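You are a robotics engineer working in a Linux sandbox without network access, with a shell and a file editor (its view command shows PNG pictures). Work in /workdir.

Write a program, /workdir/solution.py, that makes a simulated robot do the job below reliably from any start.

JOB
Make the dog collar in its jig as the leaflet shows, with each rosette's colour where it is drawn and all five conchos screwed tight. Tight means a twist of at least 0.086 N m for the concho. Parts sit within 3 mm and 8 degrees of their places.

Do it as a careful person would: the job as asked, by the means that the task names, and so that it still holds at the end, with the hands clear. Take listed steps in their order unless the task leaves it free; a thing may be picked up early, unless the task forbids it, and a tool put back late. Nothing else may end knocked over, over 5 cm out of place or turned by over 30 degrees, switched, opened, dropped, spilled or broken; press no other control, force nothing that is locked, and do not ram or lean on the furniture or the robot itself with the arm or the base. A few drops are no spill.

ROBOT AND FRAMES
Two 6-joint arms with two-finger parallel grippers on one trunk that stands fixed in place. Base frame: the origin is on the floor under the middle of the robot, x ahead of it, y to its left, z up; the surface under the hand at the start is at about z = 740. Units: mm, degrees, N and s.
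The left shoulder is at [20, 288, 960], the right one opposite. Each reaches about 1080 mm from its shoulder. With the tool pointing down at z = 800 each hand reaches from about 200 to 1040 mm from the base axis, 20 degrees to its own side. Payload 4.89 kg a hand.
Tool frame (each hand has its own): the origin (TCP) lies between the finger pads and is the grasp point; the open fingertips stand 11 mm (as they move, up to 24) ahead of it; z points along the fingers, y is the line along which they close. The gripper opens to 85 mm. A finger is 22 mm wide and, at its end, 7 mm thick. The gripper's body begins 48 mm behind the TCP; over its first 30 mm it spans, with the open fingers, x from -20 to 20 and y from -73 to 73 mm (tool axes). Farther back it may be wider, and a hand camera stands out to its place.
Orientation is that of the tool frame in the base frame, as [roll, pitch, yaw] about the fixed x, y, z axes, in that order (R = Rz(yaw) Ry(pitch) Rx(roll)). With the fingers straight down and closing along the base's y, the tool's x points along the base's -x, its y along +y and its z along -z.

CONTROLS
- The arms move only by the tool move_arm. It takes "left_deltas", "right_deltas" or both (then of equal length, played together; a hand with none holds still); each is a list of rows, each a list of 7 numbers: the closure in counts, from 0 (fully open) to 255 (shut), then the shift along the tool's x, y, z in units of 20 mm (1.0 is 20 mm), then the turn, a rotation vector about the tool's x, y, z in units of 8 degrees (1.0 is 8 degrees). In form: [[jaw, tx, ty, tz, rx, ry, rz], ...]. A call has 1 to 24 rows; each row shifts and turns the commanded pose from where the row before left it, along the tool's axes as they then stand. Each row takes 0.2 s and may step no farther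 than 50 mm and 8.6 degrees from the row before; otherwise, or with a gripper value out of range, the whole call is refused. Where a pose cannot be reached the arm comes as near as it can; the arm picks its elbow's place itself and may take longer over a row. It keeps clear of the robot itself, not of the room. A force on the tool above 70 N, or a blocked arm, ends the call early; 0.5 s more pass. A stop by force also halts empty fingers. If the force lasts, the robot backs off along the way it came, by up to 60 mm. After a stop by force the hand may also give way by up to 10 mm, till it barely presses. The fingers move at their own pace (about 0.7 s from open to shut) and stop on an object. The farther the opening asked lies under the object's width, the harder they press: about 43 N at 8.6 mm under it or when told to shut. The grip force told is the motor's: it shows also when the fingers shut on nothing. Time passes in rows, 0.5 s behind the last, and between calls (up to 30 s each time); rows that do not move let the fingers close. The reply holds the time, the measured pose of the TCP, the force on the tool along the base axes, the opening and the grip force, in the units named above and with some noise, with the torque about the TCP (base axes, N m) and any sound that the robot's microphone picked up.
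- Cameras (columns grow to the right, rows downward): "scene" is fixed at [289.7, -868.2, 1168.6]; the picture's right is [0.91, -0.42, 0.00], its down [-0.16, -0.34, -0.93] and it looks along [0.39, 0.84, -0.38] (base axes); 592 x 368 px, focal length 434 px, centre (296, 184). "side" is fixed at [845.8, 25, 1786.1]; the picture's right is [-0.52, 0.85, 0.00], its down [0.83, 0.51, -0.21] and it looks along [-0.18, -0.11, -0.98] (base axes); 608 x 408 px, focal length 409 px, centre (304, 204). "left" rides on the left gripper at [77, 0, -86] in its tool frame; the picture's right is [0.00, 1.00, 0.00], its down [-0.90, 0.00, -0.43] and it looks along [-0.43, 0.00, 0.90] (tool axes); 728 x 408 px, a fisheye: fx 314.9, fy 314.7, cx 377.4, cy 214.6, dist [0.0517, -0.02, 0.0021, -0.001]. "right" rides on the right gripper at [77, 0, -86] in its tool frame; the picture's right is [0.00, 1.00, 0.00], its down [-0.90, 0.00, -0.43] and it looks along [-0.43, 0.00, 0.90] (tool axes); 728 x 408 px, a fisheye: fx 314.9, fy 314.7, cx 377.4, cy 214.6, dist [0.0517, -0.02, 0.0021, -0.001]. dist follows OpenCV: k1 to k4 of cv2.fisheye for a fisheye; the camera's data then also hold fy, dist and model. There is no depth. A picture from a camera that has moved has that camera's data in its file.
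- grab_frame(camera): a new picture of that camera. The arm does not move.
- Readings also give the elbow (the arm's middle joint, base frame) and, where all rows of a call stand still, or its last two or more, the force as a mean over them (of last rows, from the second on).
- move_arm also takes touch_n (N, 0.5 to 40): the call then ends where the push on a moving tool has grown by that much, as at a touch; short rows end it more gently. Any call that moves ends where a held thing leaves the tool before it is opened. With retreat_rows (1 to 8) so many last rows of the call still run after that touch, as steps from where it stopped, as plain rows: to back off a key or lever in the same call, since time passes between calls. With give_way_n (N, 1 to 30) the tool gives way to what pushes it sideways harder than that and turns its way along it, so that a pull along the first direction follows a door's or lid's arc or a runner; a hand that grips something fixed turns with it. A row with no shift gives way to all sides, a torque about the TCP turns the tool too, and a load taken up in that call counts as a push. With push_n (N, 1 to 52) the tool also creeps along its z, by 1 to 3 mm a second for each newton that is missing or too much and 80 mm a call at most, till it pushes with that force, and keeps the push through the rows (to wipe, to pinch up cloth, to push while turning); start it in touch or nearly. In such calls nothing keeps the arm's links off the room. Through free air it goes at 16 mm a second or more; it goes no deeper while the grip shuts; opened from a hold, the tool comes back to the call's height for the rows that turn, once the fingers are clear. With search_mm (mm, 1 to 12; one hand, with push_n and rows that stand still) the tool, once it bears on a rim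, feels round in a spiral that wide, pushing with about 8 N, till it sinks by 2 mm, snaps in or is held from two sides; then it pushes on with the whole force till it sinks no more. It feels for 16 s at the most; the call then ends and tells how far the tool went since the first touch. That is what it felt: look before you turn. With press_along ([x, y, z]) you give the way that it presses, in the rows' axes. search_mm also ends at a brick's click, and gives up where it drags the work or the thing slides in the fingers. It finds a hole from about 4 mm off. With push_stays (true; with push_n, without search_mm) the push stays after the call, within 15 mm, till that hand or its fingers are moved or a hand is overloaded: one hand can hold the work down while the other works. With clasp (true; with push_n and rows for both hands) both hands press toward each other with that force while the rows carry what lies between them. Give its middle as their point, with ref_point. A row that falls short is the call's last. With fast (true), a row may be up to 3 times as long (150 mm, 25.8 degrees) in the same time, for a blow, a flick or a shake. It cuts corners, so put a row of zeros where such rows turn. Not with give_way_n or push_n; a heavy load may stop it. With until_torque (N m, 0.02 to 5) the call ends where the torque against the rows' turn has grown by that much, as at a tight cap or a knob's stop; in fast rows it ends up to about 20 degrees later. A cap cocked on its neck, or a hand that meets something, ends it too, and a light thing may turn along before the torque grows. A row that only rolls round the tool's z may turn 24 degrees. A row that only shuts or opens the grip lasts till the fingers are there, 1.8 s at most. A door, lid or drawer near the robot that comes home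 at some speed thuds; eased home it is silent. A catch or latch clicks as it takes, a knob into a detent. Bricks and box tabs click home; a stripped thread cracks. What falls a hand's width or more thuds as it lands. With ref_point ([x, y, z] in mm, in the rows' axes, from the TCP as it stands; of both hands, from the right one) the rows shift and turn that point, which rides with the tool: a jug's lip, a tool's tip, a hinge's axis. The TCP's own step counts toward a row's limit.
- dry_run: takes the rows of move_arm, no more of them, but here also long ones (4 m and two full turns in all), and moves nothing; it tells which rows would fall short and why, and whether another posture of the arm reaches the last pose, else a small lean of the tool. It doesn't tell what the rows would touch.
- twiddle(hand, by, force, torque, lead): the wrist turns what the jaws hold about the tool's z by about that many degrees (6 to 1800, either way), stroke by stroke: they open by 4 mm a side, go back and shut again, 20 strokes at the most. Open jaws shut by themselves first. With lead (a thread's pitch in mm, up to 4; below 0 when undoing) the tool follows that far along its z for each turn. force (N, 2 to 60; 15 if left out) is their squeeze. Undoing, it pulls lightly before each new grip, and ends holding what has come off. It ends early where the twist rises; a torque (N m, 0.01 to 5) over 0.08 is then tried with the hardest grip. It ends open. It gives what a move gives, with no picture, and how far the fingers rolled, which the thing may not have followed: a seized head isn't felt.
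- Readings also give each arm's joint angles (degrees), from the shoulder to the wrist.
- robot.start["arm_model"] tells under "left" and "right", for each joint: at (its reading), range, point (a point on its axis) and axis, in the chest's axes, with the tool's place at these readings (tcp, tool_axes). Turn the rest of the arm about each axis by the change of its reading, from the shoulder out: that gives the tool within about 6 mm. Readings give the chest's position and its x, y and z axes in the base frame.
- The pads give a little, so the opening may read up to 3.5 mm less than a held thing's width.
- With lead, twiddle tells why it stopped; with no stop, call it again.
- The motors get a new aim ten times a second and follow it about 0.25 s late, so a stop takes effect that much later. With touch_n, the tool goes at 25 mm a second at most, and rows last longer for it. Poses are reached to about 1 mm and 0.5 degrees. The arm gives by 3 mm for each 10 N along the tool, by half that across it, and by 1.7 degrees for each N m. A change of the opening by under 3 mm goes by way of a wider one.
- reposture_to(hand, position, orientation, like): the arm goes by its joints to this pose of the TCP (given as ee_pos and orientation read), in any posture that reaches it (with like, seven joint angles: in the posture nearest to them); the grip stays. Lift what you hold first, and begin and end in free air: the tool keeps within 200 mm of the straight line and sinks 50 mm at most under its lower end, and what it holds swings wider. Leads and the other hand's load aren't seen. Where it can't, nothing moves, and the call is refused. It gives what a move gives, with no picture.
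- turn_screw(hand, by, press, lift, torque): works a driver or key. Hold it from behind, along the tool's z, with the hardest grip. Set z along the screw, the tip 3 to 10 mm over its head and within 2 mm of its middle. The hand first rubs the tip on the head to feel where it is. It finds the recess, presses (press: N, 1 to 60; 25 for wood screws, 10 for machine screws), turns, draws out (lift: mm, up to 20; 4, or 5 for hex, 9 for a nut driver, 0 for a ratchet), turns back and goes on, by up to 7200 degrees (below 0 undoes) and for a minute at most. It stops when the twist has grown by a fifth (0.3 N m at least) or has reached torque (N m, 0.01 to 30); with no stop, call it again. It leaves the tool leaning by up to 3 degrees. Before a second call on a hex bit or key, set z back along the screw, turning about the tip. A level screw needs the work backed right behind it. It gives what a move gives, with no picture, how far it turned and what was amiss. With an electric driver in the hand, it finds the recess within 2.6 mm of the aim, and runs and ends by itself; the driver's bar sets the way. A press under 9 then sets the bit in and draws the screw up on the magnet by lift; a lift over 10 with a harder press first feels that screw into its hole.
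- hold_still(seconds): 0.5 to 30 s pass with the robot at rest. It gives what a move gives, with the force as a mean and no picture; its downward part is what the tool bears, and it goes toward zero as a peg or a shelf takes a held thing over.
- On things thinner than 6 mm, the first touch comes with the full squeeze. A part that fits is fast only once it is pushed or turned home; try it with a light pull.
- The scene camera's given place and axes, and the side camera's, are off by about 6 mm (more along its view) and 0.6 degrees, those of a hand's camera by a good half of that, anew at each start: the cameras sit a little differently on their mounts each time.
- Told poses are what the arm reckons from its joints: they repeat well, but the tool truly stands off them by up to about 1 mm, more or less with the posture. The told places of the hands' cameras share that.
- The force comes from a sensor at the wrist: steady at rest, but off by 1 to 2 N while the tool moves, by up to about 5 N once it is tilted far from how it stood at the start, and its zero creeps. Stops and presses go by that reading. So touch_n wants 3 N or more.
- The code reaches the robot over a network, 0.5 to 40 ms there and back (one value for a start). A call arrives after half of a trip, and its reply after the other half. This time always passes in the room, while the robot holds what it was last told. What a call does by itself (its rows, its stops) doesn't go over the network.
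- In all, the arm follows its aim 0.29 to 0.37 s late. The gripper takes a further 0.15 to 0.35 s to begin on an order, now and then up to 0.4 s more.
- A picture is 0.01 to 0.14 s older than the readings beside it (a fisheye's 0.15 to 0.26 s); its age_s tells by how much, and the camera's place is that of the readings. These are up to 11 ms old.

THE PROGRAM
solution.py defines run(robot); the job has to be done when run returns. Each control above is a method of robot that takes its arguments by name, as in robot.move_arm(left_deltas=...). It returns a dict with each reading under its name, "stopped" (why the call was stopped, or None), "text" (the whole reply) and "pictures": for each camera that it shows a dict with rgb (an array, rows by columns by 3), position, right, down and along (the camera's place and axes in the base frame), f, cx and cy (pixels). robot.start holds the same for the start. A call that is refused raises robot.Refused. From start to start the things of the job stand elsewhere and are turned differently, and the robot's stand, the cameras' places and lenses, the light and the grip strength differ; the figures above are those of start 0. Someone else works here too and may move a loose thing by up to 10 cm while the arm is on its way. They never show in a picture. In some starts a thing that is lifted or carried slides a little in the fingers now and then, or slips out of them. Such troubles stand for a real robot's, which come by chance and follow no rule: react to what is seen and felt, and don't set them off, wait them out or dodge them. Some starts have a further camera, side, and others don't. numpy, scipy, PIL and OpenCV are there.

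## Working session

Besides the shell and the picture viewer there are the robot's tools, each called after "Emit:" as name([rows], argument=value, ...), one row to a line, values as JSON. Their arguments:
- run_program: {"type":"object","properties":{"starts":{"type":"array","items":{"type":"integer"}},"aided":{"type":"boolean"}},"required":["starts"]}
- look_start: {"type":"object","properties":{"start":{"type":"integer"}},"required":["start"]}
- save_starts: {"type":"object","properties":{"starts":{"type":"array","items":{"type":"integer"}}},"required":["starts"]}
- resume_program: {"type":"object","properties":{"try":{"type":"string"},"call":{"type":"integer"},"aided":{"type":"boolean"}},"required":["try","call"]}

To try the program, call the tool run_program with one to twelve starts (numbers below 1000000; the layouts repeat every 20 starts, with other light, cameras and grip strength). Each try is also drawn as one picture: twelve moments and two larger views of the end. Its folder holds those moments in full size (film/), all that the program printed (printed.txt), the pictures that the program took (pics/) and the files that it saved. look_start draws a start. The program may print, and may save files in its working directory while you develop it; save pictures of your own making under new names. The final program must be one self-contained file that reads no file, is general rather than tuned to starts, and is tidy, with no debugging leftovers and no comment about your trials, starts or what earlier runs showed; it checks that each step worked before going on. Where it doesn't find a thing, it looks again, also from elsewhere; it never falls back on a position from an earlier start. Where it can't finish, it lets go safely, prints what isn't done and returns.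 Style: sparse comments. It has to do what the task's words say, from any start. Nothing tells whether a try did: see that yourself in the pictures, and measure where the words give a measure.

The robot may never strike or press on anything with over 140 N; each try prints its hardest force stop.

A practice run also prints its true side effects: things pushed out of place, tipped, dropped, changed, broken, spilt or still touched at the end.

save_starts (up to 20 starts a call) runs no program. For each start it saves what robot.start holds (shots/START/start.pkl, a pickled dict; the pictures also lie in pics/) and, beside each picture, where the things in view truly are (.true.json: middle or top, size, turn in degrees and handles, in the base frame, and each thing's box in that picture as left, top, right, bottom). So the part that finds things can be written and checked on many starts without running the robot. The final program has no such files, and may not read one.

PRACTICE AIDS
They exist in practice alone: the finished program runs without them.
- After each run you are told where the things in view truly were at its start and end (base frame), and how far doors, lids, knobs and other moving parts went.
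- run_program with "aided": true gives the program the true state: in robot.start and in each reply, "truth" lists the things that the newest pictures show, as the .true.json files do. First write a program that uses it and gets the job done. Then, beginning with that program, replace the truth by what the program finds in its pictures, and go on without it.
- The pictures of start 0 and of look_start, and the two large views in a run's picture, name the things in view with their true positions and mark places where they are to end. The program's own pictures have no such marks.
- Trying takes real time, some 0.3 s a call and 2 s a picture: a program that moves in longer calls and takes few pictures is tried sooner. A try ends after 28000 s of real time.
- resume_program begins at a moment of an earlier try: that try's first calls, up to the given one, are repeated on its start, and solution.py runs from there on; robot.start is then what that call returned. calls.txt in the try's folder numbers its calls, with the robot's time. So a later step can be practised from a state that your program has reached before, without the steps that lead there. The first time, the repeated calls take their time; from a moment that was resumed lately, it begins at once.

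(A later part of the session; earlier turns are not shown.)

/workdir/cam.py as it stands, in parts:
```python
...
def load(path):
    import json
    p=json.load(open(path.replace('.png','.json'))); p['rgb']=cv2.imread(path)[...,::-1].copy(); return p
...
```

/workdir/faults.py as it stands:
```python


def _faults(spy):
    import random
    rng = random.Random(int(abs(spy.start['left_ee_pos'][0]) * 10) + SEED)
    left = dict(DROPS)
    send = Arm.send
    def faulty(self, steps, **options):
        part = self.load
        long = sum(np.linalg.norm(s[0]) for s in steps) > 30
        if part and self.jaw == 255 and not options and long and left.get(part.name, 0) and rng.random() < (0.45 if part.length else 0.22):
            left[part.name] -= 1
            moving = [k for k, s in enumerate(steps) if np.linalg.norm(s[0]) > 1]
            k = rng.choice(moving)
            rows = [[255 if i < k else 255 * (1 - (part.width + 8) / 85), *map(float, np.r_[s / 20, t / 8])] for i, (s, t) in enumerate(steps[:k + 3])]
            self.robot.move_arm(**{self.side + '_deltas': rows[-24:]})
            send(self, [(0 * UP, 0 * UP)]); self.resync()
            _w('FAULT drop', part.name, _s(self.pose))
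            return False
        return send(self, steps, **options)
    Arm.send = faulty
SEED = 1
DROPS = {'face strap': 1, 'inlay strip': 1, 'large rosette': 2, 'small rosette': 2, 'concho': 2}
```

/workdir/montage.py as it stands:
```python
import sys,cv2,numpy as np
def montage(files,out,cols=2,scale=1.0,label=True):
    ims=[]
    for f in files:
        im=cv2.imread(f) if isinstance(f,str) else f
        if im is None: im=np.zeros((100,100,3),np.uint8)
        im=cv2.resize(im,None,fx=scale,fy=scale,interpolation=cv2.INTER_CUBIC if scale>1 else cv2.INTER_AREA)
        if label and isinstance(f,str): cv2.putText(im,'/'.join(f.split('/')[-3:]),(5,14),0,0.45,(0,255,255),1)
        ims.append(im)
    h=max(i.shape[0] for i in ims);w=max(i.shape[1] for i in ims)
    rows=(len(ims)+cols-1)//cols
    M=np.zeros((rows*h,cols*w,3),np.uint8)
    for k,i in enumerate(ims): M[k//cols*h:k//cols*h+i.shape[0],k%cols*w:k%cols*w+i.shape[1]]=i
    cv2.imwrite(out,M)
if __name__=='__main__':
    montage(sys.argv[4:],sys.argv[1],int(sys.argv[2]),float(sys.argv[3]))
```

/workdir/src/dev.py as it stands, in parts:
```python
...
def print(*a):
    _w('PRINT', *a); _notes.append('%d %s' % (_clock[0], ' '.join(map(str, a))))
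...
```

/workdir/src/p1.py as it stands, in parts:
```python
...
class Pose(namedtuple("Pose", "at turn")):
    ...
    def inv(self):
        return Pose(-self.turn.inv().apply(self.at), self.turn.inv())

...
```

```bash
cd /workdir && cat src/p2.py
```

```text
# ---------------------------------------------------------------- arms

class Arm:
    """One arm with its hand camera, steered in the bench frame."""

    def __init__(self, robot, side):
        self.robot, self.side, self.sign = robot, side, 1 if side == "left" else -1
        self.bench = Pose(np.array([AHEAD, 0.0, TABLE - MAT_Z]), LEVEL)
        self.jaw, self.load, self.grey = 0.0, None, 0j
        self.read(robot.start)
        self.resync()
        picture = robot.start["pictures"][side]
        offset = np.subtract(picture["position"], robot.start[f"{side}_ee_pos"])
        self.mount = np.r_[camera_axes(picture).inv().apply(offset), 0, 0, 0]

    def read(self, reply):
        turn = Rot.from_euler("xyz", reply[f"{self.side}_orientation"], degrees=True)
        self.pose = self.bench.inv() * Pose(np.array(reply[f"{self.side}_ee_pos"]), turn)
        self.opening = reply[f"{self.side}_opening"]
        self.twist = reply[f"{self.side}_ft_torque"][2]

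    def rebase(self, frame):
        self.bench = self.bench * frame
        self.pose, self.aim = frame.inv() * self.pose, frame.inv() * self.aim

    def resync(self):
        self.aim, self.samples = self.pose, 1

    def learn(self):
        """Rows add to a commanded pose that is not told; track it by where the hand ends up."""
        self.samples = min(self.samples + 1, 3)
        shift, turn = self.aim.inv() * self.pose
        self.aim = self.aim * Pose(shift / self.samples, Rot.from_rotvec(turn.as_rotvec() / self.samples))

    def send(self, steps, **options):
        """Play (shift, rotation vector) steps in the tool's axes. False if they were stopped."""
        rows = [[self.jaw, *map(float, np.r_[shift / 20, turn / 8])] for shift, turn in steps]
        for first in range(0, len(rows), 24):
            reply = self.robot.move_arm(**{f"{self.side}_deltas": rows[first:first + 24]}, **options)
            self.read(reply)
            if reply["stopped"]:
                self.resync()
                return False
        return True

    def follow(self, poses, step=45.0, **options):
        steps, last = [], self.aim
        for pose in poses:
            shift, turn = last.inv() * pose
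            turn = turn.as_rotvec(degrees=True)
            count = 1 + int(max(np.linalg.norm(shift) / step, np.linalg.norm(turn) / 8))
            steps += [(Rot.from_rotvec(-turn * k / count, degrees=True).apply(shift / count), turn / count)
                      for k in range(count)]
            last = pose
        far = np.linalg.norm(last.at - self.aim.at) > 20
        if not self.send(steps, **options):
            return False
        self.aim = last
        if np.linalg.norm(self.pose.at - last.at) > 3:
            self.resync()
        elif far:
            self.learn()
        return True

    def move(self, *poses, step=45.0):
        if not self.follow(poses, step):
            raise Trouble("the move was stopped" if self.holds() or not self.load else "it slipped out")

    def travel(self, at, turn):
        """Go up, across and down."""
        start, end = (raised(point, max(point[2], CLEAR_Z)) for point in (self.aim.at, at))
        midway = down((heading(self.aim.turn) + heading(turn)) / 2)
        self.move(Pose(start, self.aim.turn), Pose(start, self.aim.turn),
                  Pose((start + end) / 2, midway), Pose(end, turn), Pose(np.array(at, float), turn))

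    def rise(self, height, step=15.0):
        self.move(Pose(self.aim.at + height * UP, self.aim.turn), step=step)

    def lower(self, z, step=2.0, force=4.0):
        """Go straight down to a height. False if something was touched first."""
        return self.follow([Pose(raised(self.aim.at, z), self.aim.turn)], step, touch_n=force)

    def settle(self, pose, angle):
        """Come to a pose from above, again and again until the joints stick close to it."""
        for k in range(6):
            offset = np.array([3.0 * (-1) ** k, 3.0 * (-1) ** (k // 2), 4.0])
            self.move(Pose(pose.at + offset, pose.turn * about("xyz", (1, 1, 1.5))), pose)
            self.rest()
            if apart(self.pose.at, pose.at) < 0.35 and abs(heading(self.pose.turn) - heading(pose.turn)) < angle:
                return
            self.learn()

    def roll(self, degrees, feed=0.0, **options):
        """Turn about the tool's z, clockwise from above."""
        count = 1 + int(abs(degrees) / 24)
        free = self.send([(UP * feed / count, UP * degrees / count)] * count, **options)
        if free:
            self.aim = self.aim * Pose(UP * feed, about("z", degrees))
        return free

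    def feel_for_hole(self):
        self.send([(0 * UP, 0 * UP)] * 3, push_n=4, search_mm=2)
        self.resync()

    def set_jaws(self, opening):
        self.jaw = 255 * (1 - min(opening, 85) / 85)
        self.send([(0 * UP, 0 * UP)])

    def holds(self):
        return self.load is not None and -5.5 < self.opening - self.load.width < 2.5

    def release(self):
        self.load = None
        self.set_jaws(self.opening + 10)

    def rest(self):
        self.read(self.robot.hold_still(seconds=0.5))

    def look(self):
        self.rest()
        view = View(self.robot.grab_frame(camera=self.side)["pictures"][self.side], self)
        self.grey = view.grey
        return view

    def look_down_on(self, point, yaw=0.0, height=CLEAR_Z):
        self.travel(raised(point, height) + about("z", yaw).apply([CAMERA_ARM, 0, 0]), down(yaw))
        return self.look()

    def look_aslant(self, point, yaw=0.0):
        self.travel(raised(point, CLEAR_Z), down(yaw))
        return self.look()

    def park(self):
        home = self.bench.inv() * Pose(np.array([450.0, 530.0 * self.sign, 1050.0]), down())
        if apart(self.pose.at, home.at) > 20:
            self.move(Pose(raised(self.aim.at, max(self.aim.at[2], 130)), self.aim.turn))
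            self.travel(*home)


# ---------------------------------------------------------------- measuring the bench

def find_jig(arm, height):
    """Put the arm's bench frame on the jig."""
    for point in ((-100, 60), (-190, 220), (-190, -100), (20, 220), (20, -100)):
        view = arm.look_down_on(point, height=290)
        jig = find_bar(view, raised(point, JIG_Z) + [100, 0, 0], 170, Patch.between_rails, 36, 400, 0.09)
        if jig:
            view = arm.look_down_on(jig.at, heading(jig.turn), height)
            jig = find_bar(view, jig.at, 70, Patch.between_rails, 36, 400, 0.09)
        if jig:
            arm.rebase(Pose(raised(find_post_row(view, jig), 0), jig.turn))
            arm.rebase(measure_posts(arm, 0, search=12))
            return
    raise Trouble("the jig was not found")


def feel_height(arm):
    """Touch the strap in the jig, between two posts."""
    touch = JIG_Z + fingertip(0)
    arm.set_jaws(0)
    arm.travel([0, 28 * arm.sign, CLEAR_Z], down())
    if not arm.lower(touch - 20, 3.0):
        arm.rise(4)
        if not arm.lower(touch - 20, 0.7):
            arm.rebase(Pose((arm.pose.at[2] - touch) * UP, LEVEL))
            arm.rise(30)
            return
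    raise Trouble("the jig was not felt")


def calibrate(arm):
    """Find how the camera sits on the hand, from the face strap's holes."""
    arm.set_jaws(85)
    strap, views = find_strip(arm, FACE), []
    for x, z, yaw, lean in ((0, 120, 0, 0), (0, 45, 90, 0), (0, 45, 0, 25), (0, 45, -90, 0),
                            (30, 45, 0, -20), (-80, 50, 0, 0)):
        arm.travel(strap.at + [x, 0, z], down(yaw, lean))
        views.append(arm.look())
    start = state = np.concatenate([arm.mount] + [strap.along(y=y, z=1).at for y in POSTS])
    for search in (10, 3):
        sights = [(view, k, view.pixels(at)) for view in views for k, hole in enumerate(state[6:].reshape(5, 3))
                  if (at := find_hole(view, hole, search)) is not None]

        def misfit(p):
            for view in views:
                view.place(p[:6])
            gaps = [view.pixels(p[6:].reshape(5, 3)[k]) - pixel for view, k, pixel in sights]
            return np.concatenate(gaps + [0.01 * (p - start)])

        state = least_squares(misfit, state, loss="soft_l1", f_scale=0.3).x
        gaps = abs(misfit(state)[:2 * len(sights)])
    if len(sights) < 15 or np.percentile(gaps, 85) > 0.6:
        raise Trouble("the camera could not be calibrated")
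    error = HOLE_Z - np.median(state[8::3])
    arm.mount = state[:6] + np.r_[error * UP @ views[0].axes if abs(error) < 3 else 0 * UP, 0, 0, 0]


def measure_posts(arm, yaw, beside=0.0, search=5.0):
    """The pose of the row of posts, from its two ends."""
    ends = []
    for y in (POSTS[0], POSTS[-1]):
        for height in (CLEAR_Z, CLEAR_Z + 25):
            end = find_post(arm.look_down_on((beside, y), yaw, height), np.array([0, y, POST_TOP]), search)
            if end is not None:
                ends.append(end)
                break
    if len(ends) < 2 or abs(apart(*ends) - (POSTS[-1] - POSTS[0])) > 2.5:
        raise Trouble("the posts were not seen")
    x, y, _ = ends[1] - ends[0]
    return Pose(raised(np.mean(ends, axis=0), 0), about("z", math.degrees(math.atan2(-x, y))))


def find_strip(arm, part, first=(70, 0)):
    """A strip's middle, wherever it lies."""
    for point in (first, (70, 0), (-50, 0), (30, 120), (30, -120), (140, 0), (-130, 0)):
        view = arm.look_down_on(point, height=110)
        bar = find_bar(view, raised(point, REST_Z + 3) + [40, 0, 0], 100, leather(part), part.width, part.length, 0.06)
        strip = bar and fit_strip(view, part, bar)
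        if strip and MAT_Z - 4 < strip.at[2] < POST_TOP + 8:
            return strip
    raise Trouble(f"the {part.name} was not found")


# ---------------------------------------------------------------- handling

def pick_up(arm, part, base, yaw, shift=0.0):
    """Grip a part whose underside is at base, lift it, and return its pose in the tool frame."""
    reach = fingertip(part.width)
    tips = max(base.at[2] + part.grip, ground(base.at) + 0.4)
    grip = Pose(raised(base.at, tips + reach), down(yaw)).along(x=shift)
    arm.set_jaws(part.width + 10)
    arm.travel(grip.at + (part.thick + 8) * UP, grip.turn)
    if not arm.lower(grip.at[2]):
        if arm.pose.at[2] - fingertip(arm.opening) > base.at[2] + 0.4 * part.thick:
            raise Trouble(f"the fingers found no room beside the {part.name}")
        arm.rise(reach - fingertip(arm.opening) + 0.3)
    return close_on(arm, part, base)


def close_on(arm, part, pose):
    arm.set_jaws(0)
    arm.load = part
    hold = arm.pose.inv() * pose
    if arm.holds():
        arm.rise(22)
    if not arm.holds():
        raise Trouble(f"the {part.name} is not in the fingers")
    return Pose(hold.at * [1, 0, 1], hold.turn)


def set_down(arm, hold, target):
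    """Lower what is held until it bears on something, and let go."""
    tool = target * hold.inv()
    arm.travel(tool.at + 14 * UP, tool.turn)
    arm.lower(tool.at[2] - 6, 1.5)
    arm.release()
    arm.rise(25)


def thread(arm, hold, post, sink, least):
    """Lower the held part over its post by sink, or at least by least. False if it stays on top."""
    top = Pose(raised(post.at, POST_TOP), post.turn) * hold.inv()
    arm.travel(top.at + 7 * UP, top.turn)
    arm.settle(Pose(top.at + 2.5 * UP, top.turn), 0.15 if arm.load.length else 1.0)
    arm.lower(top.at[2] - sink, 1.3)
    if top.at[2] - arm.pose.at[2] < least:
        arm.lower(top.at[2] - sink, 0.8, force=9)
    if not arm.holds():
        raise Trouble("it slipped out")
    if top.at[2] - arm.pose.at[2] < least:
        touched = max(top.at[2], arm.pose.at[2])
        arm.feel_for_hole()
        if touched - arm.pose.at[2] < least:
            arm.rise(12)
            return False
    arm.release()
    return True


def lay_strip(arm, part):
    row = measure_posts(arm, -90)
    strip = find_strip(arm, part)
    if not strip_in_place(part, strip, row):
        base = strip.along(z=-part.thick / 2)
        if abs(base.at[2] - REST_Z) < 3:
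            base = Pose(raised(base.at, REST_Z), base.turn)
        hold = Pose(pick_up(arm, part, base, heading(strip.turn) - 90).at, down(-90).inv())
        for attempt in range(3):
            if attempt:
                row = measure_posts(arm, -90, beside=24)
            arm.travel([22, 0, CLEAR_Z - 8], down(-90))
            seen = fit_held_strip(arm.look(), (arm.pose * hold).along(z=part.thick - 0.5))
            hold = arm.pose.inv() * seen.along(z=0.5 - part.thick) if seen else hold
            if thread(arm, hold, row, POST_TOP - part.seat + part.grip - 1.5, 4):
                break
        else:
            raise Trouble(f"the {part.name} does not go over the posts")
        arm.rise(25)
        if not strip_in_place(part, find_strip(arm, part, first=(-50, 0)), row):
            raise Trouble(f"the {part.name} is not seated")


def strip_in_place(part, strip, row):
    offset, turn = row.inv() * strip
    return (abs(offset[0]) < 2.5 and abs(offset[1]) < 5 and abs(heading(turn)) < 1.5
            and offset[2] < part.seat + part.thick / 2 + 4)


def sight_post(arm, y, yaw=0.0):
    """A view from right above a post, and the post's top."""
    guess = np.array([0, y, POST_TOP])
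    for height, search in ((CLEAR_Z - 6, 4.5), (CLEAR_Z + 15, 8)):
        view = arm.look_down_on(guess, yaw, height)
        top = find_post(view, guess, search)
        if top is not None:
            return view, top
    raise Trouble("the post was not seen")


def place_rosette(arm, colour, hold, y):
    part = arm.load
    for _ in range(3):
        view, post = sight_post(arm, y, heading(hold.turn.inv()))
        held = (arm.pose * hold).along(z=part.thick / 2)
        seen = fit_rosette([view], part, colour, held, 3.0)
        if not seen or np.linalg.norm(seen.at - held.at) > 4:
            seen = fit_rosette([view], part, colour, seen or held, 0.3)
        if seen:
            turn = seen.turn if tilt(seen.turn) > 6 else about("z", heading(seen.turn))
            hold = arm.pose.inv() * Pose(seen.at, turn).along(z=-part.thick / 2)
        if thread(arm, hold, Pose(post, LEVEL), POST_TOP - part.seat + part.grip - 1.2, 2.5):
            arm.rise(20)
            return
    raise Trouble(f"the {part.name} does not go over its post")


def place_concho(arm, hold, y):
    """Set the held concho on the thread of a post, and return the post's top."""
    for attempt in range(3):
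        view, post = sight_post(arm, y)
        base = (arm.pose * hold).at
        stone = find_stone(view, base + STONE_Z * UP, 10)
        if stone and (attempt or apart(stone.at, base) > 2.6):
            base = raised((stone.at[0], base[1]), base[2])
        hold = arm.pose.inv() * Pose(base, LEVEL)
        if thread(arm, hold, Pose(post, LEVEL), 6, 1.6):
            return post
    raise Trouble("the concho does not go on its post")


def screw_on(arm, post, least_turn):
    """Run the concho down its thread in strokes, then tighten it."""
    grip, turned = raised(post, THREAD_Z + fingertip(CONCHO.width)), 0.0
    arm.set_jaws(30)
    arm.move(Pose(grip + 3 * UP, down(heading(arm.pose.turn))), step=10)
    for _ in range(12):
        arm.roll(heading(arm.aim.turn) - STROKE)
        arm.move(Pose(grip, down(STROKE)))
        arm.set_jaws(17.5)
        if arm.opening < 19:
            raise Trouble("there is no concho on the post")
        free = arm.roll(2 * STROKE, 0.5, until_torque=0.07)
        turned += STROKE - heading(arm.pose.turn)
        arm.set_jaws(30)
        if not free and turned > least_turn and tighten(arm, grip):
            return
    raise Trouble("the concho does not get tight")


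def concho_on_post(arm, post):
    return find_stone(arm.look_aslant(post), raised(post, CONCHO.seat + STONE_Z + 1), 4) is not None


def tighten(arm, grip):
    """Turn on in small steps with the full grip, watching the twist."""
    arm.roll(heading(arm.aim.turn) - 40)
    arm.move(Pose(grip, down(40)), step=5)
    idle = []
    for _ in range(3):
        arm.rest()
        idle.append(arm.twist)
    arm.set_jaws(0)
    twists, best = [0.0], 0.0
    while best < 2 * TIGHT and len(twists) < 15:
        arm.roll(5)
        twists.append(arm.twist - np.mean(idle))
        best = max(best, np.mean(twists[-2:]))
    arm.set_jaws(30)
    return best > 1.45 * TIGHT


def right_concho(arm, view, concho, spot):
    """Bring a concho that is not upright to a free spot, and a step nearer to upright."""
    yaw, reach = -90 * arm.sign, fingertip(CONCHO.width)
    if tilt(concho.turn) > 135:
        base = Pose(concho.at - CONCHO.thick / 2 * UP, LEVEL)
        hold = pick_up(arm, CONCHO._replace(grip=2.2), base, *concho_grips(view, base.at)[0])
        set_down(arm, Pose(hold.at, down().inv()), Pose(spot, about("z", yaw)))
        grip = Pose(spot + 6.5 * UP, down(yaw, 35)).along(z=-reach)
        arm.move(Pose(grip.at + 15 * UP, grip.turn))
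        arm.lower(grip.at[2] - 3, 1.0)
        arm.rise(0.5)
        hold = close_on(arm, CONCHO, Pose(spot + 6.5 * UP, LEVEL))
        leans = (35, -55)
    else:
        x, y, _ = concho.turn.apply(UP)
        toward = math.degrees(math.atan2(-y, -x))
        backward = abs(toward) > 120
        grip_yaw, leans = (wrap(toward + 180, 360), (0, 33)) if backward else (toward, (0, -50))
        rim = concho.along(z=RIM_Z - CONCHO.thick / 2).at
        shift = 0 if tilt(concho.turn) > 75 else 7 * (-1 if backward else 1)
        hold = pick_up(arm, CONCHO._replace(grip=2), Pose(rim - 7 * UP, LEVEL), grip_yaw, shift)
        hold = Pose(hold.at - 7 * UP, hold.turn)
        arm.travel(*Pose(spot + 30 * UP, down(yaw)).along(*-hold.at))
    arm.move(*(Pose(spot + 24 * UP, down(yaw, lean)).along(*-hold.at) for lean in np.linspace(*leans, 13)))
    arm.lower(arm.aim.at[2] - 22, 1.0)
    arm.release()
    arm.rise(25, 10)


def concho_grips(view, base):
    widest = 30 if base[0] > BOARD_X[1] + 20 else 90
    return free_grips(view, base, base[2], CONCHO.width, span(widest, 15), span(8, 4))


# ---------------------------------------------------------------- the job

class Job:
    def __init__(self, robot):
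        self.left, self.right = Arm(robot, "left"), Arm(robot, "right")
        self.arm = self.left
        self.leads, self.pegs, self.threaded = [], [], None
        self.filled = {part: [] for part in (LARGE, SMALL, CONCHO)}
        self.steps = [("measuring with the left hand", self.measure, self.left),
                      ("measuring with the right hand", self.measure, self.right)]
        self.steps += [(f"the {part.name}", self.add_strip, part) for part in (FACE, INLAY)]
        self.steps += [(f"{part.name} {k + 1} ({colour})", self.add_rosette, part, colour, POSTS[k])
                       for part in (LARGE, SMALL) for k, colour in enumerate(PATTERN[part])]
        self.steps += [(f"concho {k + 1}", self.add_concho) for k in range(len(POSTS))]

    def use(self, side):
        """The arm on that side of the middle; the other one makes way."""
        self.arm, other = (self.left, self.right) if side >= 0 else (self.right, self.left)
        other.park()
        return self.arm

    def measure(self, arm, attempt):
        self.use(arm.sign)
        if arm is self.right and not attempt:
            arm.rebase(arm.bench.inv() * self.left.bench)
        else:
            arm.rebase(arm.bench.inv() * Pose(np.array([AHEAD, 0.0, TABLE - MAT_Z]), LEVEL))
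            find_jig(arm, 130 + 12 * attempt)
        feel_height(arm)
        calibrate(arm)
        arm.rebase(measure_posts(arm, 0, search=12))

    def add_strip(self, part, attempt):
        lay_strip(self.use(1), part)

    def survey(self, spot, stations):
        """Leads from views over both halves of the bench, the best of each place."""
        leads = []
        for side in (self.arm.sign, -self.arm.sign):
            arm = self.use(side)
            for x, y in stations:
                view = arm.look_down_on((x, side * y), height=185)
                leads += [lead for lead in spot(view) if not (self.is_mounted(view, lead) or self.is_peg(lead))]
        self.leads = []
        for lead in sorted(leads, key=lambda lead: -lead.score):
            if all(apart(lead.at, other.at) > 18 for other in self.leads):
                self.leads.append(lead)

    def is_mounted(self, view, lead):
        part = CONCHO if lead.kind is CONCHO else lead.kind[0]
        at = view.onto(lead.at, (part.seat + part.thick) * UP)
        return any(apart(at, (0, y)) < 10 for y in self.filled[LARGE if part is not CONCHO else CONCHO])

    def is_peg(self, lead):
        return lead.kind is CONCHO and any(apart(lead.at, peg) < 10 for peg in self.pegs)

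    def candidates(self, kind, spot, rounds):
        """Leads of a kind, surveying again and farther afield whenever they run out."""
        for stations in (None, *rounds):
            if stations:
                self.survey(spot, stations)
            while leads := [lead for lead in self.leads if lead.kind == kind]:
                best = max(leads, key=lambda lead: (on_jig(lead.at), lead.score > 0.75,
                                                    lead.at[1] * self.arm.sign >= 0, lead.score))
                self.leads = [lead for lead in self.leads if lead is not best]
                yield self.use(best.at[1]), best.at

    def add_rosette(self, part, colour, y, attempt):
        if not (attempt and rosette_on_post(self.arm.look_down_on((0, y)), part, colour, (0, y))):
            hold = self.fetch_rosette(part, colour, attempt)
            place_rosette(self.arm, colour, hold, y)
            if not rosette_on_post(self.arm.look_down_on((0, y)), part, colour, (0, y)):
                raise Trouble(f"the {part.name} is not on its post")
        self.filled[part].append(y)

    def fetch_rosette(self, part, colour, attempt):
        rounds = (NEAR_STATIONS, FAR_STATIONS) if attempt else (PEG_STATIONS, NEAR_STATIONS, FAR_STATIONS)
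        for arm, lead in self.candidates((part, colour), spot_rosettes, rounds):
            arm.set_jaws(part.width + 10)
            views = [arm.look_down_on(lead), arm.look_aslant(lead)]
            rosette = fit_rosette(views, part, colour, Pose(lead, LEVEL))
            if not rosette or any(apart(rosette.at, (0, y)) < 3 for y in self.filled[part]):
                continue
            bottom = rosette.at[2] - part.thick / 2
            bottom = min((PEG_Z, ground(rosette.at), bottom + 2.5), key=lambda z: abs(z - bottom))
            if bottom == PEG_Z:
                self.pegs.append(rosette.at)
            petal = wrap(heading(rosette.turn), 30)
            base = Pose(raised(rosette.at, bottom), about("z", petal))
            grips = free_grips(views[0], base.at, bottom, part.width, petal + np.arange(-75, 76, 30), [0])
            return pick_up(arm, part, base, *grips[attempt // 2])
        raise Trouble(f"no {colour} {part.name} was found")

    def add_concho(self, attempt):
        if self.threaded and concho_on_post(self.arm, self.threaded[1]):
            y, post = self.threaded
            screw_on(self.arm, post, 0)
        else:
            self.threaded = None
            hold = self.fetch_concho(attempt)
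            y = max((y for y in POSTS if y not in self.filled[CONCHO]), key=lambda y: y * self.arm.sign)
            post = place_concho(self.arm, hold, y)
            self.threaded = (y, post)
            screw_on(self.arm, post, SEATING_TURN)
        if not concho_on_post(self.arm, post):
            raise Trouble("the concho is not on its post")
        self.filled[CONCHO].append(y)
        self.threaded = None

    def fetch_concho(self, attempt):
        for arm, lead in self.candidates(CONCHO, spot_conchos, (NEAR_STATIONS, FAR_STATIONS)):
            for _ in range(5):
                arm.set_jaws(CONCHO.width + 10)
                above = -120 * arm.sign if lead[0] > BOARD_X[1] - 10 else 0
                views = [arm.look_down_on(lead, above), arm.look_aslant(lead, -50 * arm.sign),
                         arm.look_aslant(lead, 25 * arm.sign)]
                concho = fit_concho(views, lead)
                if not concho or any(apart(concho.at, (0, y)) < 18 for y in self.filled[CONCHO]):
                    break
                if tilt(concho.turn) < 1:
                    bottom = concho.at[2] - CONCHO.thick / 2
                    base = raised(concho.at, ground(concho.at) if abs(bottom - ground(concho.at)) < 4 else bottom)
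                    return pick_up(arm, CONCHO, Pose(base, LEVEL), *concho_grips(views[0], base)[3 * attempt])
                spot = self.free_spot()
                right_concho(arm, views[0], concho, spot)
                lead = spot + STONE_Z * UP
        raise Trouble("no loose concho was found")

    def free_spot(self):
        spots = [np.array([x, y * self.arm.sign, 0.0]) for x in (95, 145) for y in (190, 140)]
        return max(spots, key=lambda spot: min([70] + [apart(spot, lead.at) for lead in self.leads]))

    def let_go(self):
        """Put down whatever is still held, and lift the hand clear."""
        arm, part = self.arm, self.arm.load
        if arm.holds():
            place = raised((85 if part is FACE else 145, 0), REST_Z) if part.length else self.free_spot()
            hold = Pose((fingertip(part.width) + part.grip) * UP, down(-90 if part.length else 0).inv())
            set_down(arm, hold, Pose(place, LEVEL))
        arm.load = None
        arm.set_jaws(max(arm.opening + 10, 30))
        arm.rise(max(5.0, CLEAR_Z - arm.aim.at[2]))

    def work(self):
        while self.steps:
            name, step, *arguments = self.steps[0]
            for attempt in range(6):
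                try:
                    step(*arguments, attempt)
                    break
                except Trouble as trouble:
                    print(f"{name}: {trouble}")
                    with suppress(Trouble):
                        self.let_go()
                    self.leads = []
            else:
                return
            self.steps.pop(0)


def run(robot):
    job = Job(robot)
    try:
        job.work()
    except robot.Refused as refusal:
        print(f"The robot refused a call: {refusal}")
    for finish in (job.let_go, job.arm.park):
        with suppress(Trouble, robot.Refused):
            finish()
    print("Not done: " + ", ".join(step[0] for step in job.steps) if job.steps else "The collar is made.")
```

```bash
cd /workdir && ls && cat rh.py && cat lv.sh && cat src/dev.py && cat src/faults.py && ls tries 2>/dev/null | tail -40
```

```text
base.py
body.py
build.sh
cal1.py
cam.py
chk.py
ed.py
faults.py
final.py
keep_dev.py
lg.py
lv.sh
m1.py
montage.py
pics
rh.py
runs
shots
solution.py
src
st.py
start0
t1.py
t2.py
t3.py
t4.py
t5.py
t6.py
t7.py
t8.py
th.py
v
import sys; sys.path.insert(0,'src')
import pickle,functools,numpy as np,cv2
from p1 import *
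from montage import montage
from th import M,pic,stat
np.set_printoptions(precision=2,suppress=True,linewidth=200)
@functools.lru_cache(2)
def R(run): return pickle.load(open(f'runs/{run}/rec.pkl','rb'))
class FA: pass
def V(run,n):
    e=R(run)[n]; a=FA()
    a.bench=Pose(e['bench'][0],Rot.from_quat(e['bench'][1])); a.pose=Pose(e['pose'][0],Rot.from_quat(e['pose'][1]))
    a.opening=e['opening']; a.mount=e['mount']; a.grey=e['grey']
    p=dict(e['pic']); p['rgb']=cv2.imdecode(p['rgb'],1)
    v=View(p,a); v.e=e; v.n=n; v.arm=a
    return v
#!/bin/bash
# run from to [grep-pattern]
awk -v a=$2 -v b=$3 '$1>=a && $1<=b' runs/$1/log.txt | grep -E "${4:-.}" | sed -E 's/\[V/V/; s/\] ->/ ->/; s/  +/ /g; s/ h-?0.00 t0.0//g; s/ rosette//g; s/(\.[0-9])[0-9]/\1/g' | cut -c1-${5:-190}


# ======== dev wrapper
import sys, pickle, builtins, traceback, functools
np.set_printoptions(precision=1, suppress=True, linewidth=200)
_log = None; _rec = []; _clock = [0.0]; _notes = []
def _w(*a):
    builtins.print('%6.1f' % _clock[0], *a, file=_log, flush=True)
def print(*a):
    _w('PRINT', *a); _notes.append('%d %s' % (_clock[0], ' '.join(map(str, a))))
def _s(x):
    if isinstance(x, Pose):
        t = x.turn if x.turn.apply(UP)[2] > -0.2 else x.turn * down().inv()
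        return 'P(%s h%.2f t%.1f)' % (np.round(np.array(x.at, float), 2).tolist(), heading(t), tilt(t))
    if isinstance(x, Part): return x.name
    if isinstance(x, Spot): return 'Spot(%s w%.1f)' % (x.at, x.width)
    if isinstance(x, View): return 'V%d' % x.n
    if isinstance(x, Arm): return x.side
    if isinstance(x, Lead): return 'L(%s %.2f %s)' % (x.at[:2].round().tolist(), x.score, _s(x.kind))
    if isinstance(x, (list, tuple)): return '[' + ' '.join(map(_s, x[:14])) + ']'
    if isinstance(x, float): return '%.2f' % x
    if isinstance(x, Rot): return 'R'
    if callable(x) or isinstance(x, Job): return '.'
    return str(x)
def _trace(f, name=None, pre=False):
    @functools.wraps(f)
    def g(*a, **k):
        if pre: _w('>', name or f.__name__, _s(a))
        r = f(*a, **k)
        _w(name or f.__name__, _s(a), '->', _s(r)); return r
    return g
for _n in 'find_bar fit_strip fit_held_strip find_post find_post_row fit_rosette rosette_on_post fit_concho measure_posts pick_up thread tighten concho_on_post strip_in_place right_concho place_concho'.split():
    globals()[_n] = _trace(globals()[_n])
for _n in 'measure add_strip add_rosette add_concho'.split():
    setattr(Job, _n, _trace(getattr(Job, _n), pre=True))
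def _after(cls, n, fn):
    f = getattr(cls, n) if cls else globals()[n]
    def g(*a, **k):
        r = f(*a, **k); fn(r, *a, **k); return r
    setattr(cls, n, g) if cls else globals().__setitem__(n, g)
def _look(v, arm):
    v.n = len(_rec)
    _rec.append(dict(side=arm.side, bench=(arm.bench.at, arm.bench.turn.as_quat()), pose=(arm.pose.at, arm.pose.turn.as_quat()), opening=arm.opening, mount=arm.mount, grey=arm.grey, t=_clock[0], pic=_pic[0], by=[f.name for f in traceback.extract_stack()[-6:-2]]))
_after(Arm, 'look', _look)
_after(Job, 'survey', lambda r, j, *a: _w('leads', _s(j.leads)))
_after(Arm, 'lower', lambda r, a, z, *b, **k: _w('  lower', r, '%.1f' % z, _s(a.pose), a.opening))
_after(Arm, 'settle', lambda r, a, p, *b: _w('  settle', a.pose.at - p.at, '%.2f' % (heading(a.pose.turn) - heading(p.turn))))
_after(Arm, 'feel_for_hole', lambda r, a: (_w('  SEARCH', _s(a.pose)), _notes.append('%d search' % _clock[0])))
_after(Arm, 'roll', lambda r, a, d, *b, **k: (k or d == 5) and _w('  roll', r, '%.0f' % heading(a.pose.turn), a.twist, a.opening))
_after(None, 'calibrate', lambda r, a: _w('mount', np.round(a.mount, 2).tolist(), _s(a.bench)))
_after(None, 'close_on', lambda r, a, *b: _w('  closed', a.opening))
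_pic = [None]; _known = {}
def _truth(T):
    out = []
    for t in (T['things'] if isinstance(T, dict) else T):
        if 'centre' not in t: continue
        c = np.array(t['centre']); old = _known.setdefault(t['name'], [])
        k = min(range(len(old)), key=lambda i: np.linalg.norm(old[i][0] - c), default=None)
        if k is not None and np.linalg.norm(old[k][0] - c) < 9:
            o = old[k]
            if np.linalg.norm(o[0] - c) < 1.5 and (abs(o[1] - t.get('yaw', 0)) < 3 or t['name'] == 'concho') and abs(o[2] - t.get('tilt', 0)) < 3: continue
            del old[k]
        old.append((c, t.get('yaw', 0), t.get('tilt', 0)))
        out.append('%s%s y%d t%d' % (t['name'][:5], (c - _org[0]).round().astype(int).tolist(), t.get('yaw', 0), t.get('tilt', 0)))
    if out: _w('TRUTH', ' '.join(out).replace(', ', ','))
_org = [np.zeros(3)]
class _Spy:
    def __init__(s, r): s.r = r; s.start = r.start; s.Refused = r.Refused; s.n = 0
    def __getattr__(s, name):
        def g(**k):
            r = getattr(s.r, name)(**k); s.n += 1
            _clock[0] = r.get('clock', _clock[0])
            if name == 'grab_frame':
                p = dict(r['pictures'][k['camera']]); p['rgb'] = cv2.imencode('.jpg', p['rgb'], [cv2.IMWRITE_JPEG_QUALITY, 97, cv2.IMWRITE_JPEG_SAMPLING_FACTOR, cv2.IMWRITE_JPEG_SAMPLING_FACTOR_444])[1]; _pic[0] = p
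            if r.get('truth') and name == 'grab_frame': _truth(r['truth'])
            extra = [l[:230] for l in r.get('text', '').split('\n') if not l.startswith(('left', 'right', 'chest', 'clock')) and 'as much as was asked' not in l and 'torque grew' not in l]
            if extra and name != 'grab_frame': _w('    TEXT', s.n, extra)
            if name == 'move_arm' and 'left the tool' in str(r['stopped']):
                side = 'left' if 'left_deltas' in k else 'right'
                _w('SLIP', len(k[side + '_deltas']), np.array(r[side + '_ee_pos']) - _org[0], r[side + '_opening'], [f.name for f in traceback.extract_stack()[-9:-1] if f.name != 'g'])
            return r
        return g
_run = run
def run(robot):
    global _log
    _log = open('log.txt', 'w')
    T = robot.start.get('truth') or []
    for t in (T['things'] if isinstance(T, dict) else T):
        if t['name'] == 'face strap': _org[0] = np.array(t['centre']) - [85, 0, 12]
    try:
        spy = _Spy(robot); _faults(spy); _run(spy)
    except Exception:
        _notes.append(traceback.format_exc()[-700:]); _w(traceback.format_exc())
    pickle.dump(_rec, open('rec.pkl', 'wb'))
    builtins.print(' | '.join(_notes)[-900:])
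def _faults(spy): passcat: src/faults.py: No such file or directory
```

View /workdir/start0/pics/000_side.png

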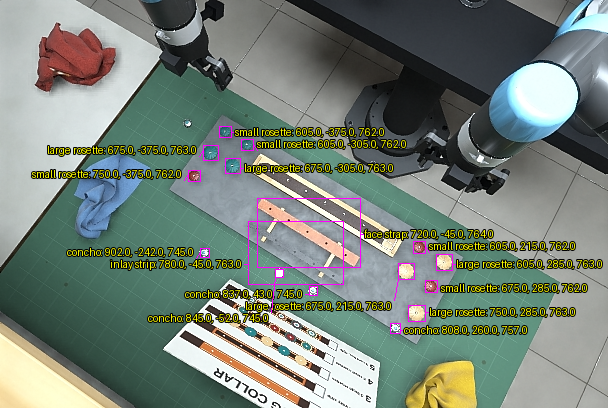

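```bash
cd /workdir && cat faults.py && ls runs | tr '\n' ' ' && grep -n "PRINT" runs/017_start117/log.txt | head -8 && grep -n "add_concho" runs/017_start117/log.txt | head -20
```

```text
def _faults(spy):
    import random
    rng = random.Random(int(abs(spy.start['left_ee_pos'][0]) * 10) + SEED)
    left = dict(DROPS)
    send = Arm.send
    def faulty(self, steps, **options):
        part = self.load
        long = sum(np.linalg.norm(s[0]) for s in steps) > 30
        if part and self.jaw == 255 and not options and long and left.get(part.name, 0) and rng.random() < (0.45 if part.length else 0.22):
            left[part.name] -= 1
            moving = [k for k, s in enumerate(steps) if np.linalg.norm(s[0]) > 1]
            k = rng.choice(moving)
            rows = [[255 if i < k else 255 * (1 - (part.width + 8) / 85), *map(float, np.r_[s / 20, t / 8])] for i, (s, t) in enumerate(steps[:k + 3])]
            self.robot.move_arm(**{self.side + '_deltas': rows[-24:]})
            send(self, [(0 * UP, 0 * UP)]); self.resync()
            _w('FAULT drop', part.name, _s(self.pose))
            return False
        return send(self, steps, **options)
    Arm.send = faulty
SEED = 1
DROPS = {'face strap': 1, 'inlay strip': 1, 'large rosette': 2, 'small rosette': 2, 'concho': 2}
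002_start0 003_start0 003_start10 003_start3 004_start0 005_start0 006_start0 007_start0 008_start0 009_start0 010_start0 010_start10 010_start14 010_start18 010_start2 010_start4 010_start5 010_start9 012_start1 012_start11 012_start12 012_start13 012_start15 012_start16 012_start18 012_start3 012_start4 012_start6 012_start7 012_start8 013_start22 013_start29 014_start0 014_start1 014_start10 014_start12 014_start18 014_start3 014_start4 014_start8 015_start3 016_start11 016_start13 016_start5 016_start6 016_start7 016_start9 017_start102 017_start105 017_start106 017_start107 017_start109 017_start111 017_start113 017_start114 017_start115 017_start116 017_start117 017_start119 255: 765.2 PRINT concho 2: the concho is not in the fingers
346:1151.9 PRINT concho 5: the concho is not in the fingers
351:1215.2 PRINT concho 5: the concho is not in the fingers
356:1277.5 PRINT concho 5: the concho is not in the fingers
362:1354.7 PRINT concho 5: the concho is not in the fingers
367:1419.1 PRINT concho 5: the concho is not in the fingers
373:1495.1 PRINT concho 5: the concho is not in the fingers
374:1503.1 PRINT Not done: concho 5
222: 609.7 > add_concho [. 0]
251: 744.8 add_concho [. 0] -> None
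252: 744.8 > add_concho [. 0]
256: 767.8 > add_concho [. 1]
289: 937.8 add_concho [. 1] -> None
290: 937.8 > add_concho [. 0]
316:1032.2 add_concho [. 0] -> None
317:1032.2 > add_concho [. 0]
342:1126.4 add_concho [. 0] -> None
343:1126.4 > add_concho [. 0]
347:1154.5 > add_concho [. 1]
352:1217.8 > add_concho [. 2]
357:1279.9 > add_concho [. 3]
363:1357.1 > add_concho [. 4]
368:1421.7 > add_concho [. 5]
```

```bash
cd /workdir && cat th.py && python3 - <<'E'
import pickle,json
s=pickle.load(open('shots/0/start.pkl','rb'))
print(s.keys())
print(json.dumps(s['arm_model']['left'])[:1800])
E
ls shots | tr '\n' ' '
```

```text
import sys; sys.path.insert(0,'src')
import pickle,functools,numpy as np,cv2
from p1 import *
from montage import montage
np.set_printoptions(precision=2,suppress=True,linewidth=200)
S=(1,3,4,6,7,8,11,12,13,15,16,18); S10=(0,2,4,5,9,10,14,18)
@functools.lru_cache(1)
def L(s,run=12): return pickle.load(open(f'runs/{run:03d}_start{s}/log.pkl','rb'))
class FA:
    bench=Pose(np.zeros(3),LEVEL); grey=0j
def views(s,pred,run=12):
    C,K,log=L(s,run); out=[]
    for side in('left','right'):
        Hh=[e[2] for e in log if e[1]=='cal' and e[0]==side][0]
        es=[e for e in log if e[1]!='cal' and e[0]==side]
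        ax=[np.column_stack([e[2][k] for k in('right','down','along')]) for e in es]
        b=np.mean([e[4]-e[2]['position']+Rot.from_quat(e[5]).apply([76.9,0,-85.4]) for e in es],0)*[1,1,0]
        a=FA(); a.o=Hh[2]+b+[-85,0,-12.7]; a.camera_shift=b
        for e in es:
            t=e[1] if isinstance(e[1],tuple) else (e[1],)
            if not (pred(t) if callable(pred) else t[0]==pred): continue
            a.pose=Pose(e[4]-a.o,Rot.from_quat(e[5])); a.opening=e[6]; a.mount=e[3]+np.r_[camera_axes(e[2]).inv().apply(e[2]['position']+b-e[4]),0,0,0]
            v=View(e[2],a); v.side=side; v.tag=t; v.b=b-a.o; o=C+[-85,0,-12]
            v.truth=[(x['name'],np.array(x['centre'])-o,x['yaw'],x['tilt']) for x in e[7]] if len(e)>7 else [('concho',np.array(k[0])-o,k[1],k[2]) for k in K]
            out.append(v)
    return out
def tr(v,name,near): return min([t for t in v.truth if t[0]==name],key=lambda t:np.linalg.norm(t[1]-near),default=None)
def M(ims,cols,scale=1,out='v/a.png'): montage([np.ascontiguousarray(i[...,::-1]).clip(0,255).astype(np.uint8) for i in ims],out,cols,scale)
def pic(v,at,half,step,mark=(),gain=1):
    p=v.plan(at,half,step); uv=v.pixels(p.points).astype(np.float32); im=(cv2.remap(v.rgb,uv[...,0],uv[...,1],cv2.INTER_CUBIC)*gain).clip(0,255).astype(np.uint8)
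    for q,r in mark:
        c=(v.onto(q,at)-p.points[0,0])/step; cv2.circle(im,(int(c[1]*16),int(c[0]*16)),int(r/step*16),(255,0,255),1,cv2.LINE_AA,4)
    return im
def stat(n,a):
    a=np.array(a,float); print(n,len(a),'mean',a.mean(0),'sd',a.std(0),'min',a.min(0),'max',a.max(0))
COL={'l':{2:'cream',0:'cream',-2:'cream',1:'teal',-1:'teal'},'s':{2:'teal',-2:'teal',0:'red',1:'red',-1:'red'}}
dict_keys(['stopped', 'text', 'clock', 'left_ee_pos', 'left_orientation', 'left_contact_force', 'left_ft_torque', 'left_opening', 'left_grip_force', 'left_joint angles', 'left_elbow', 'right_ee_pos', 'right_orientation', 'right_contact_force', 'right_ft_torque', 'right_opening', 'right_grip_force', 'right_joint angles', 'right_elbow', 'chest position', 'chest axes', 'pictures', 'arm_model'])
{"at": [16.97, 7.79, 0.0, 87.59, 95.39, 90.0, 17.02], "range": [[-170.0, 170.0], [-95.0, 112.0], [0.0, 0.0], [2.0, 164.0], [-66.0, 273.0], [-170.0, 170.0], [-175.0, 175.0]], "point": [[60.0, 420.0, 0.0], [19.7, 288.0, 0.0], [19.7, 288.0, 0.0], [113.1, 396.5, 421.1], [486.4, 282.6, 384.3], [449.3, 161.1, 384.3], [545.0, 132.0, 284.4]], "axis": [[0.0, 0.0, -1.0], [0.2918, 0.9565, 0.0], [0.0, 0.0, 0.0], [0.2918, 0.9565, 0.0], [-0.2918, -0.9565, 0.0], [0.9565, -0.2918, 0.0002], [-0.0002, 0.0, 1.0]], "slides": [false, false, false, false, false, false, false], "tcp": [545.0, 131.9, 142.3], "tool_axes": [[-1.0, -0.0009, -0.0002], [-0.0009, 1.0, 0.0], [0.0002, 0.0, -1.0]]}
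0 1 10 11 12 13 14 15 16 17 18 19 2 3 4 5 6 7 8 9 
```

```bash
cd /workdir && sed -n 252,256p runs/017_start117/log.txt | cut -c1-260; sed -n 343,357p runs/017_start117/log.txt | cut -c1-260; grep -n "TEXT" runs/017_start117/log.txt | cut -c1-250 | tail -8; ls runs/017_start117; grep -n "" runs/017_start117/calls.txt | sed -n 1,3p | cut -c1-300
```

```text
 744.8 > add_concho [. 0]
 757.7 fit_concho [[V87 V88 V89] [-109.2  342.3   -3.4]] -> P([-108.61, 341.74, -7.06] h-0.00 t0.0)
 764.0   lower True 13.6 P([-109.2, 341.35, 37.0] h0.30 t0.1) 31.6
 765.2 PRINT concho 2: the concho is not in the fingers
 767.8 > add_concho [. 1]
1126.4 > add_concho [. 0]
1144.3 fit_concho [[V116 V117 V118] [-109.1  342.9   -3.4]] -> P([-108.8, 342.04, -6.65] h-0.00 t0.0)
1150.5   lower True 13.6 P([-109.8, 342.25, 39.0] h0.00 t0.1) 32.0
1151.9 PRINT concho 5: the concho is not in the fingers
1154.5 > add_concho [. 1]
1189.5 leads [L([-109.0, 342.0] 1.43 concho) L([74.0, -85.0] 0.04 concho)]
1207.2 fit_concho [[V127 V128 V129] [-109.3  342.3   -3.4]] -> P([-108.38, 341.69, -6.56] h-0.00 t0.0)
1213.8   lower True 13.6 P([-108.8, 342.05, 34.8] h-29.90 t0.1) 32.0
1215.2 PRINT concho 5: the concho is not in the fingers
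1217.8 > add_concho [. 2]
1252.7 leads [L([-110.0, 342.0] 1.42 concho)]
1270.3 fit_concho [[V138 V139 V140] [-109.8  341.9   -3.4]] -> P([-108.59, 341.88, -6.69] h-0.00 t0.0)
1276.1   lower True 13.6 P([-108.4, 341.85, 35.4] h45.10 t0.0) 32.0
1277.5 PRINT concho 5: the concho is not in the fingers
1279.9 > add_concho [. 3]
calls.txt
film
film.png
log.txt
pics
printed.txt
rec.pkl
solution.py
1:1 1.5 s move_arm
2:2 4.7 s move_arm
3:3 7.5 s move_arm
```

```bash
cd /workdir && cat > ik.py <<'E'
import pickle,json,numpy as np,glob
from scipy.spatial.transform import Rotation as Rot
from scipy.optimize import least_squares
def model(s,side): return pickle.load(open(f'shots/{s}/start.pkl','rb'))
def fk(m,q):
    p=np.array(m['tcp'],float); Rm=Rot.from_matrix(np.array(m['tool_axes']).T)
    for k in range(6,-1,-1):
        ax=np.array(m['axis'][k],float)
        if not ax.any(): continue
        r=Rot.from_rotvec(ax/np.linalg.norm(ax)*(q[k]-m['at'][k]),degrees=True); o=np.array(m['point'][k])
        p=o+r.apply(p-o); Rm=r*Rm
    return p,Rm
def ik(m,p,Rm):
    def f(q):
        a,b=fk(m,q); return np.r_[a-p,(b*Rm.inv()).as_rotvec(degrees=True)*5,0.01*q[2]]
    r=least_squares(f,np.array(m['at'],float)); return r.x,r.cost
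if __name__=='__main__':
    np.set_printoptions(precision=0,suppress=True,linewidth=200)
    for s in range(20):
        S=model(s,0); T={}
        for f in glob.glob(f'shots/{s}/pics/*.true.json'):
            t=json.load(open(f)); t=t['things'] if isinstance(t,dict) else t
            for x in t:
                if 'centre' in x: T[(x['name'],tuple(np.round(x['centre'])))]=x
        o=[np.array(k[1])-[85,0,12] for k in T if k[0]=='face strap'][0]
        out=[]
        for k in T:
            if k[0]=='concho':
                c=np.array(k[1]); side='left' if c[1]>o[1] else 'right'; m=S['arm_model'][side]
                q,cost=ik(m,c+[0,0,20]-np.array(S['chest position']),Rot.from_euler('y',180,degrees=True))
                out.append('%s e%d%s'%((c-o)[:2].astype(int).tolist(),q[3],'!' if cost>1 else ''))
        print(s,o.astype(int),np.array(S['chest position']),' '.join(out).replace(', ',','))
    S=model(17,0); m=S['arm_model']['left']
    for z in (765,790,830): print(ik(m,np.array([326,397,z])-np.array(S['chest position']),Rot.from_euler('y',180,degrees=True)))
E
python3 ik.py
```

```text
0 [635 -45 752] [  0.  -0. 960.] [202,88] e45 [210,-7] e43 [173,305] e73 [267,-197] e46
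1 [585 105 752] [  0.   0. 960.] [-89,16] e119 [212,189] e77 [-112,116] e130 [-91,-134] e109
2 [535 -45 752] [  0.   0. 960.] [193,265] e88 [214,0] e68 [-96,143] e124 [238,-120] e75
3 [585 105 752] [  0.   0. 960.] [-99,166] e131 [-91,279] e134 [206,193] e79 [245,-294] e63
4 [535  55 752] [ -0.  -0. 960.] [-125,134] e136 [204,303] e91 [148,377] e102 [91,-265] e106
5 [535 -45 752] [  0.  -0. 960.] [-51,141] e118 [-45,-22] e114 [42,-116] e110 [214,-109] e79
6 [485 -45 752] [ -0.  -0. 960.] [-89,132] e128 [-97,-32] e128 [160,246] e102 [82,-209] e118
7 [435 155 752] [ -0.  -0. 960.] [232,246] e105 [170,249] e116 [46,208] e135 [-47,22] e138
8 [535 155 752] [  0.   0. 960.] [34,387] e120 [-107,37] e134 [172,335] e97 [85,-249] e97
9 [435 105 752] [  0.   0. 960.] [54,201] e132 [-92,314] e158 [31,414] e137 [-46,4] e131
10 [485  55 752] [  0.   0. 960.] [206,55] e87 [-121,-101] e126 [223,203] e94 [194,-412] e102
11 [535  55 752] [  0.   0. 960.] [-102,338] e144 [-107,294] e144 [135,252] e103 [-77,-418] e139
12 [485 155 752] [ -0.   0. 960.] [204,86] e96 [205,264] e101 [-55,-47] e98 [208,-197] e79
13 [435 105 752] [ -0.   0. 960.] [226,38] e95 [191,375] e112 [47,198] e133 [204,-29] e74
14 [585 -45 752] [  0.   0. 960.] [-48,-2] e105 [-92,279] e128 [-40,126] e108 [49,-421] e111
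15 [485 105 752] [  0.  -0. 960.] [-102,336] e152 [192,196] e101 [171,323] e107 [221,-2] e55
16 [585   5 752] [  0.   0. 960.] [-54,427] e128 [224,225] e71 [209,164] e70 [-101,-55] e113
17 [435  55 752] [  0.  -0. 960.] [-108,342] e160 [202,-28] e81 [237,116] e95 [154,-183] e105
18 [535 105 752] [  0.   0. 960.] [210,179] e88 [-75,427] e137 [206,361] e91 [186,-269] e85
19 [535 105 752] [ -0.  -0. 960.] [-111,-42] e106 [222,240] e87 [209,-75] e59 [-46,-413] e133
(array([-25.,   3.,   0., 161., 164.,  90., -25.]), np.float64(2.76897600442505e-23))
(array([-25.,  -6.,   0., 159., 153.,  90., -25.]), np.float64(5.712376063419813e-23))
(array([-25., -18.,   0., 156., 138.,  90., -25.]), np.float64(8.89749984690347e-26))
```

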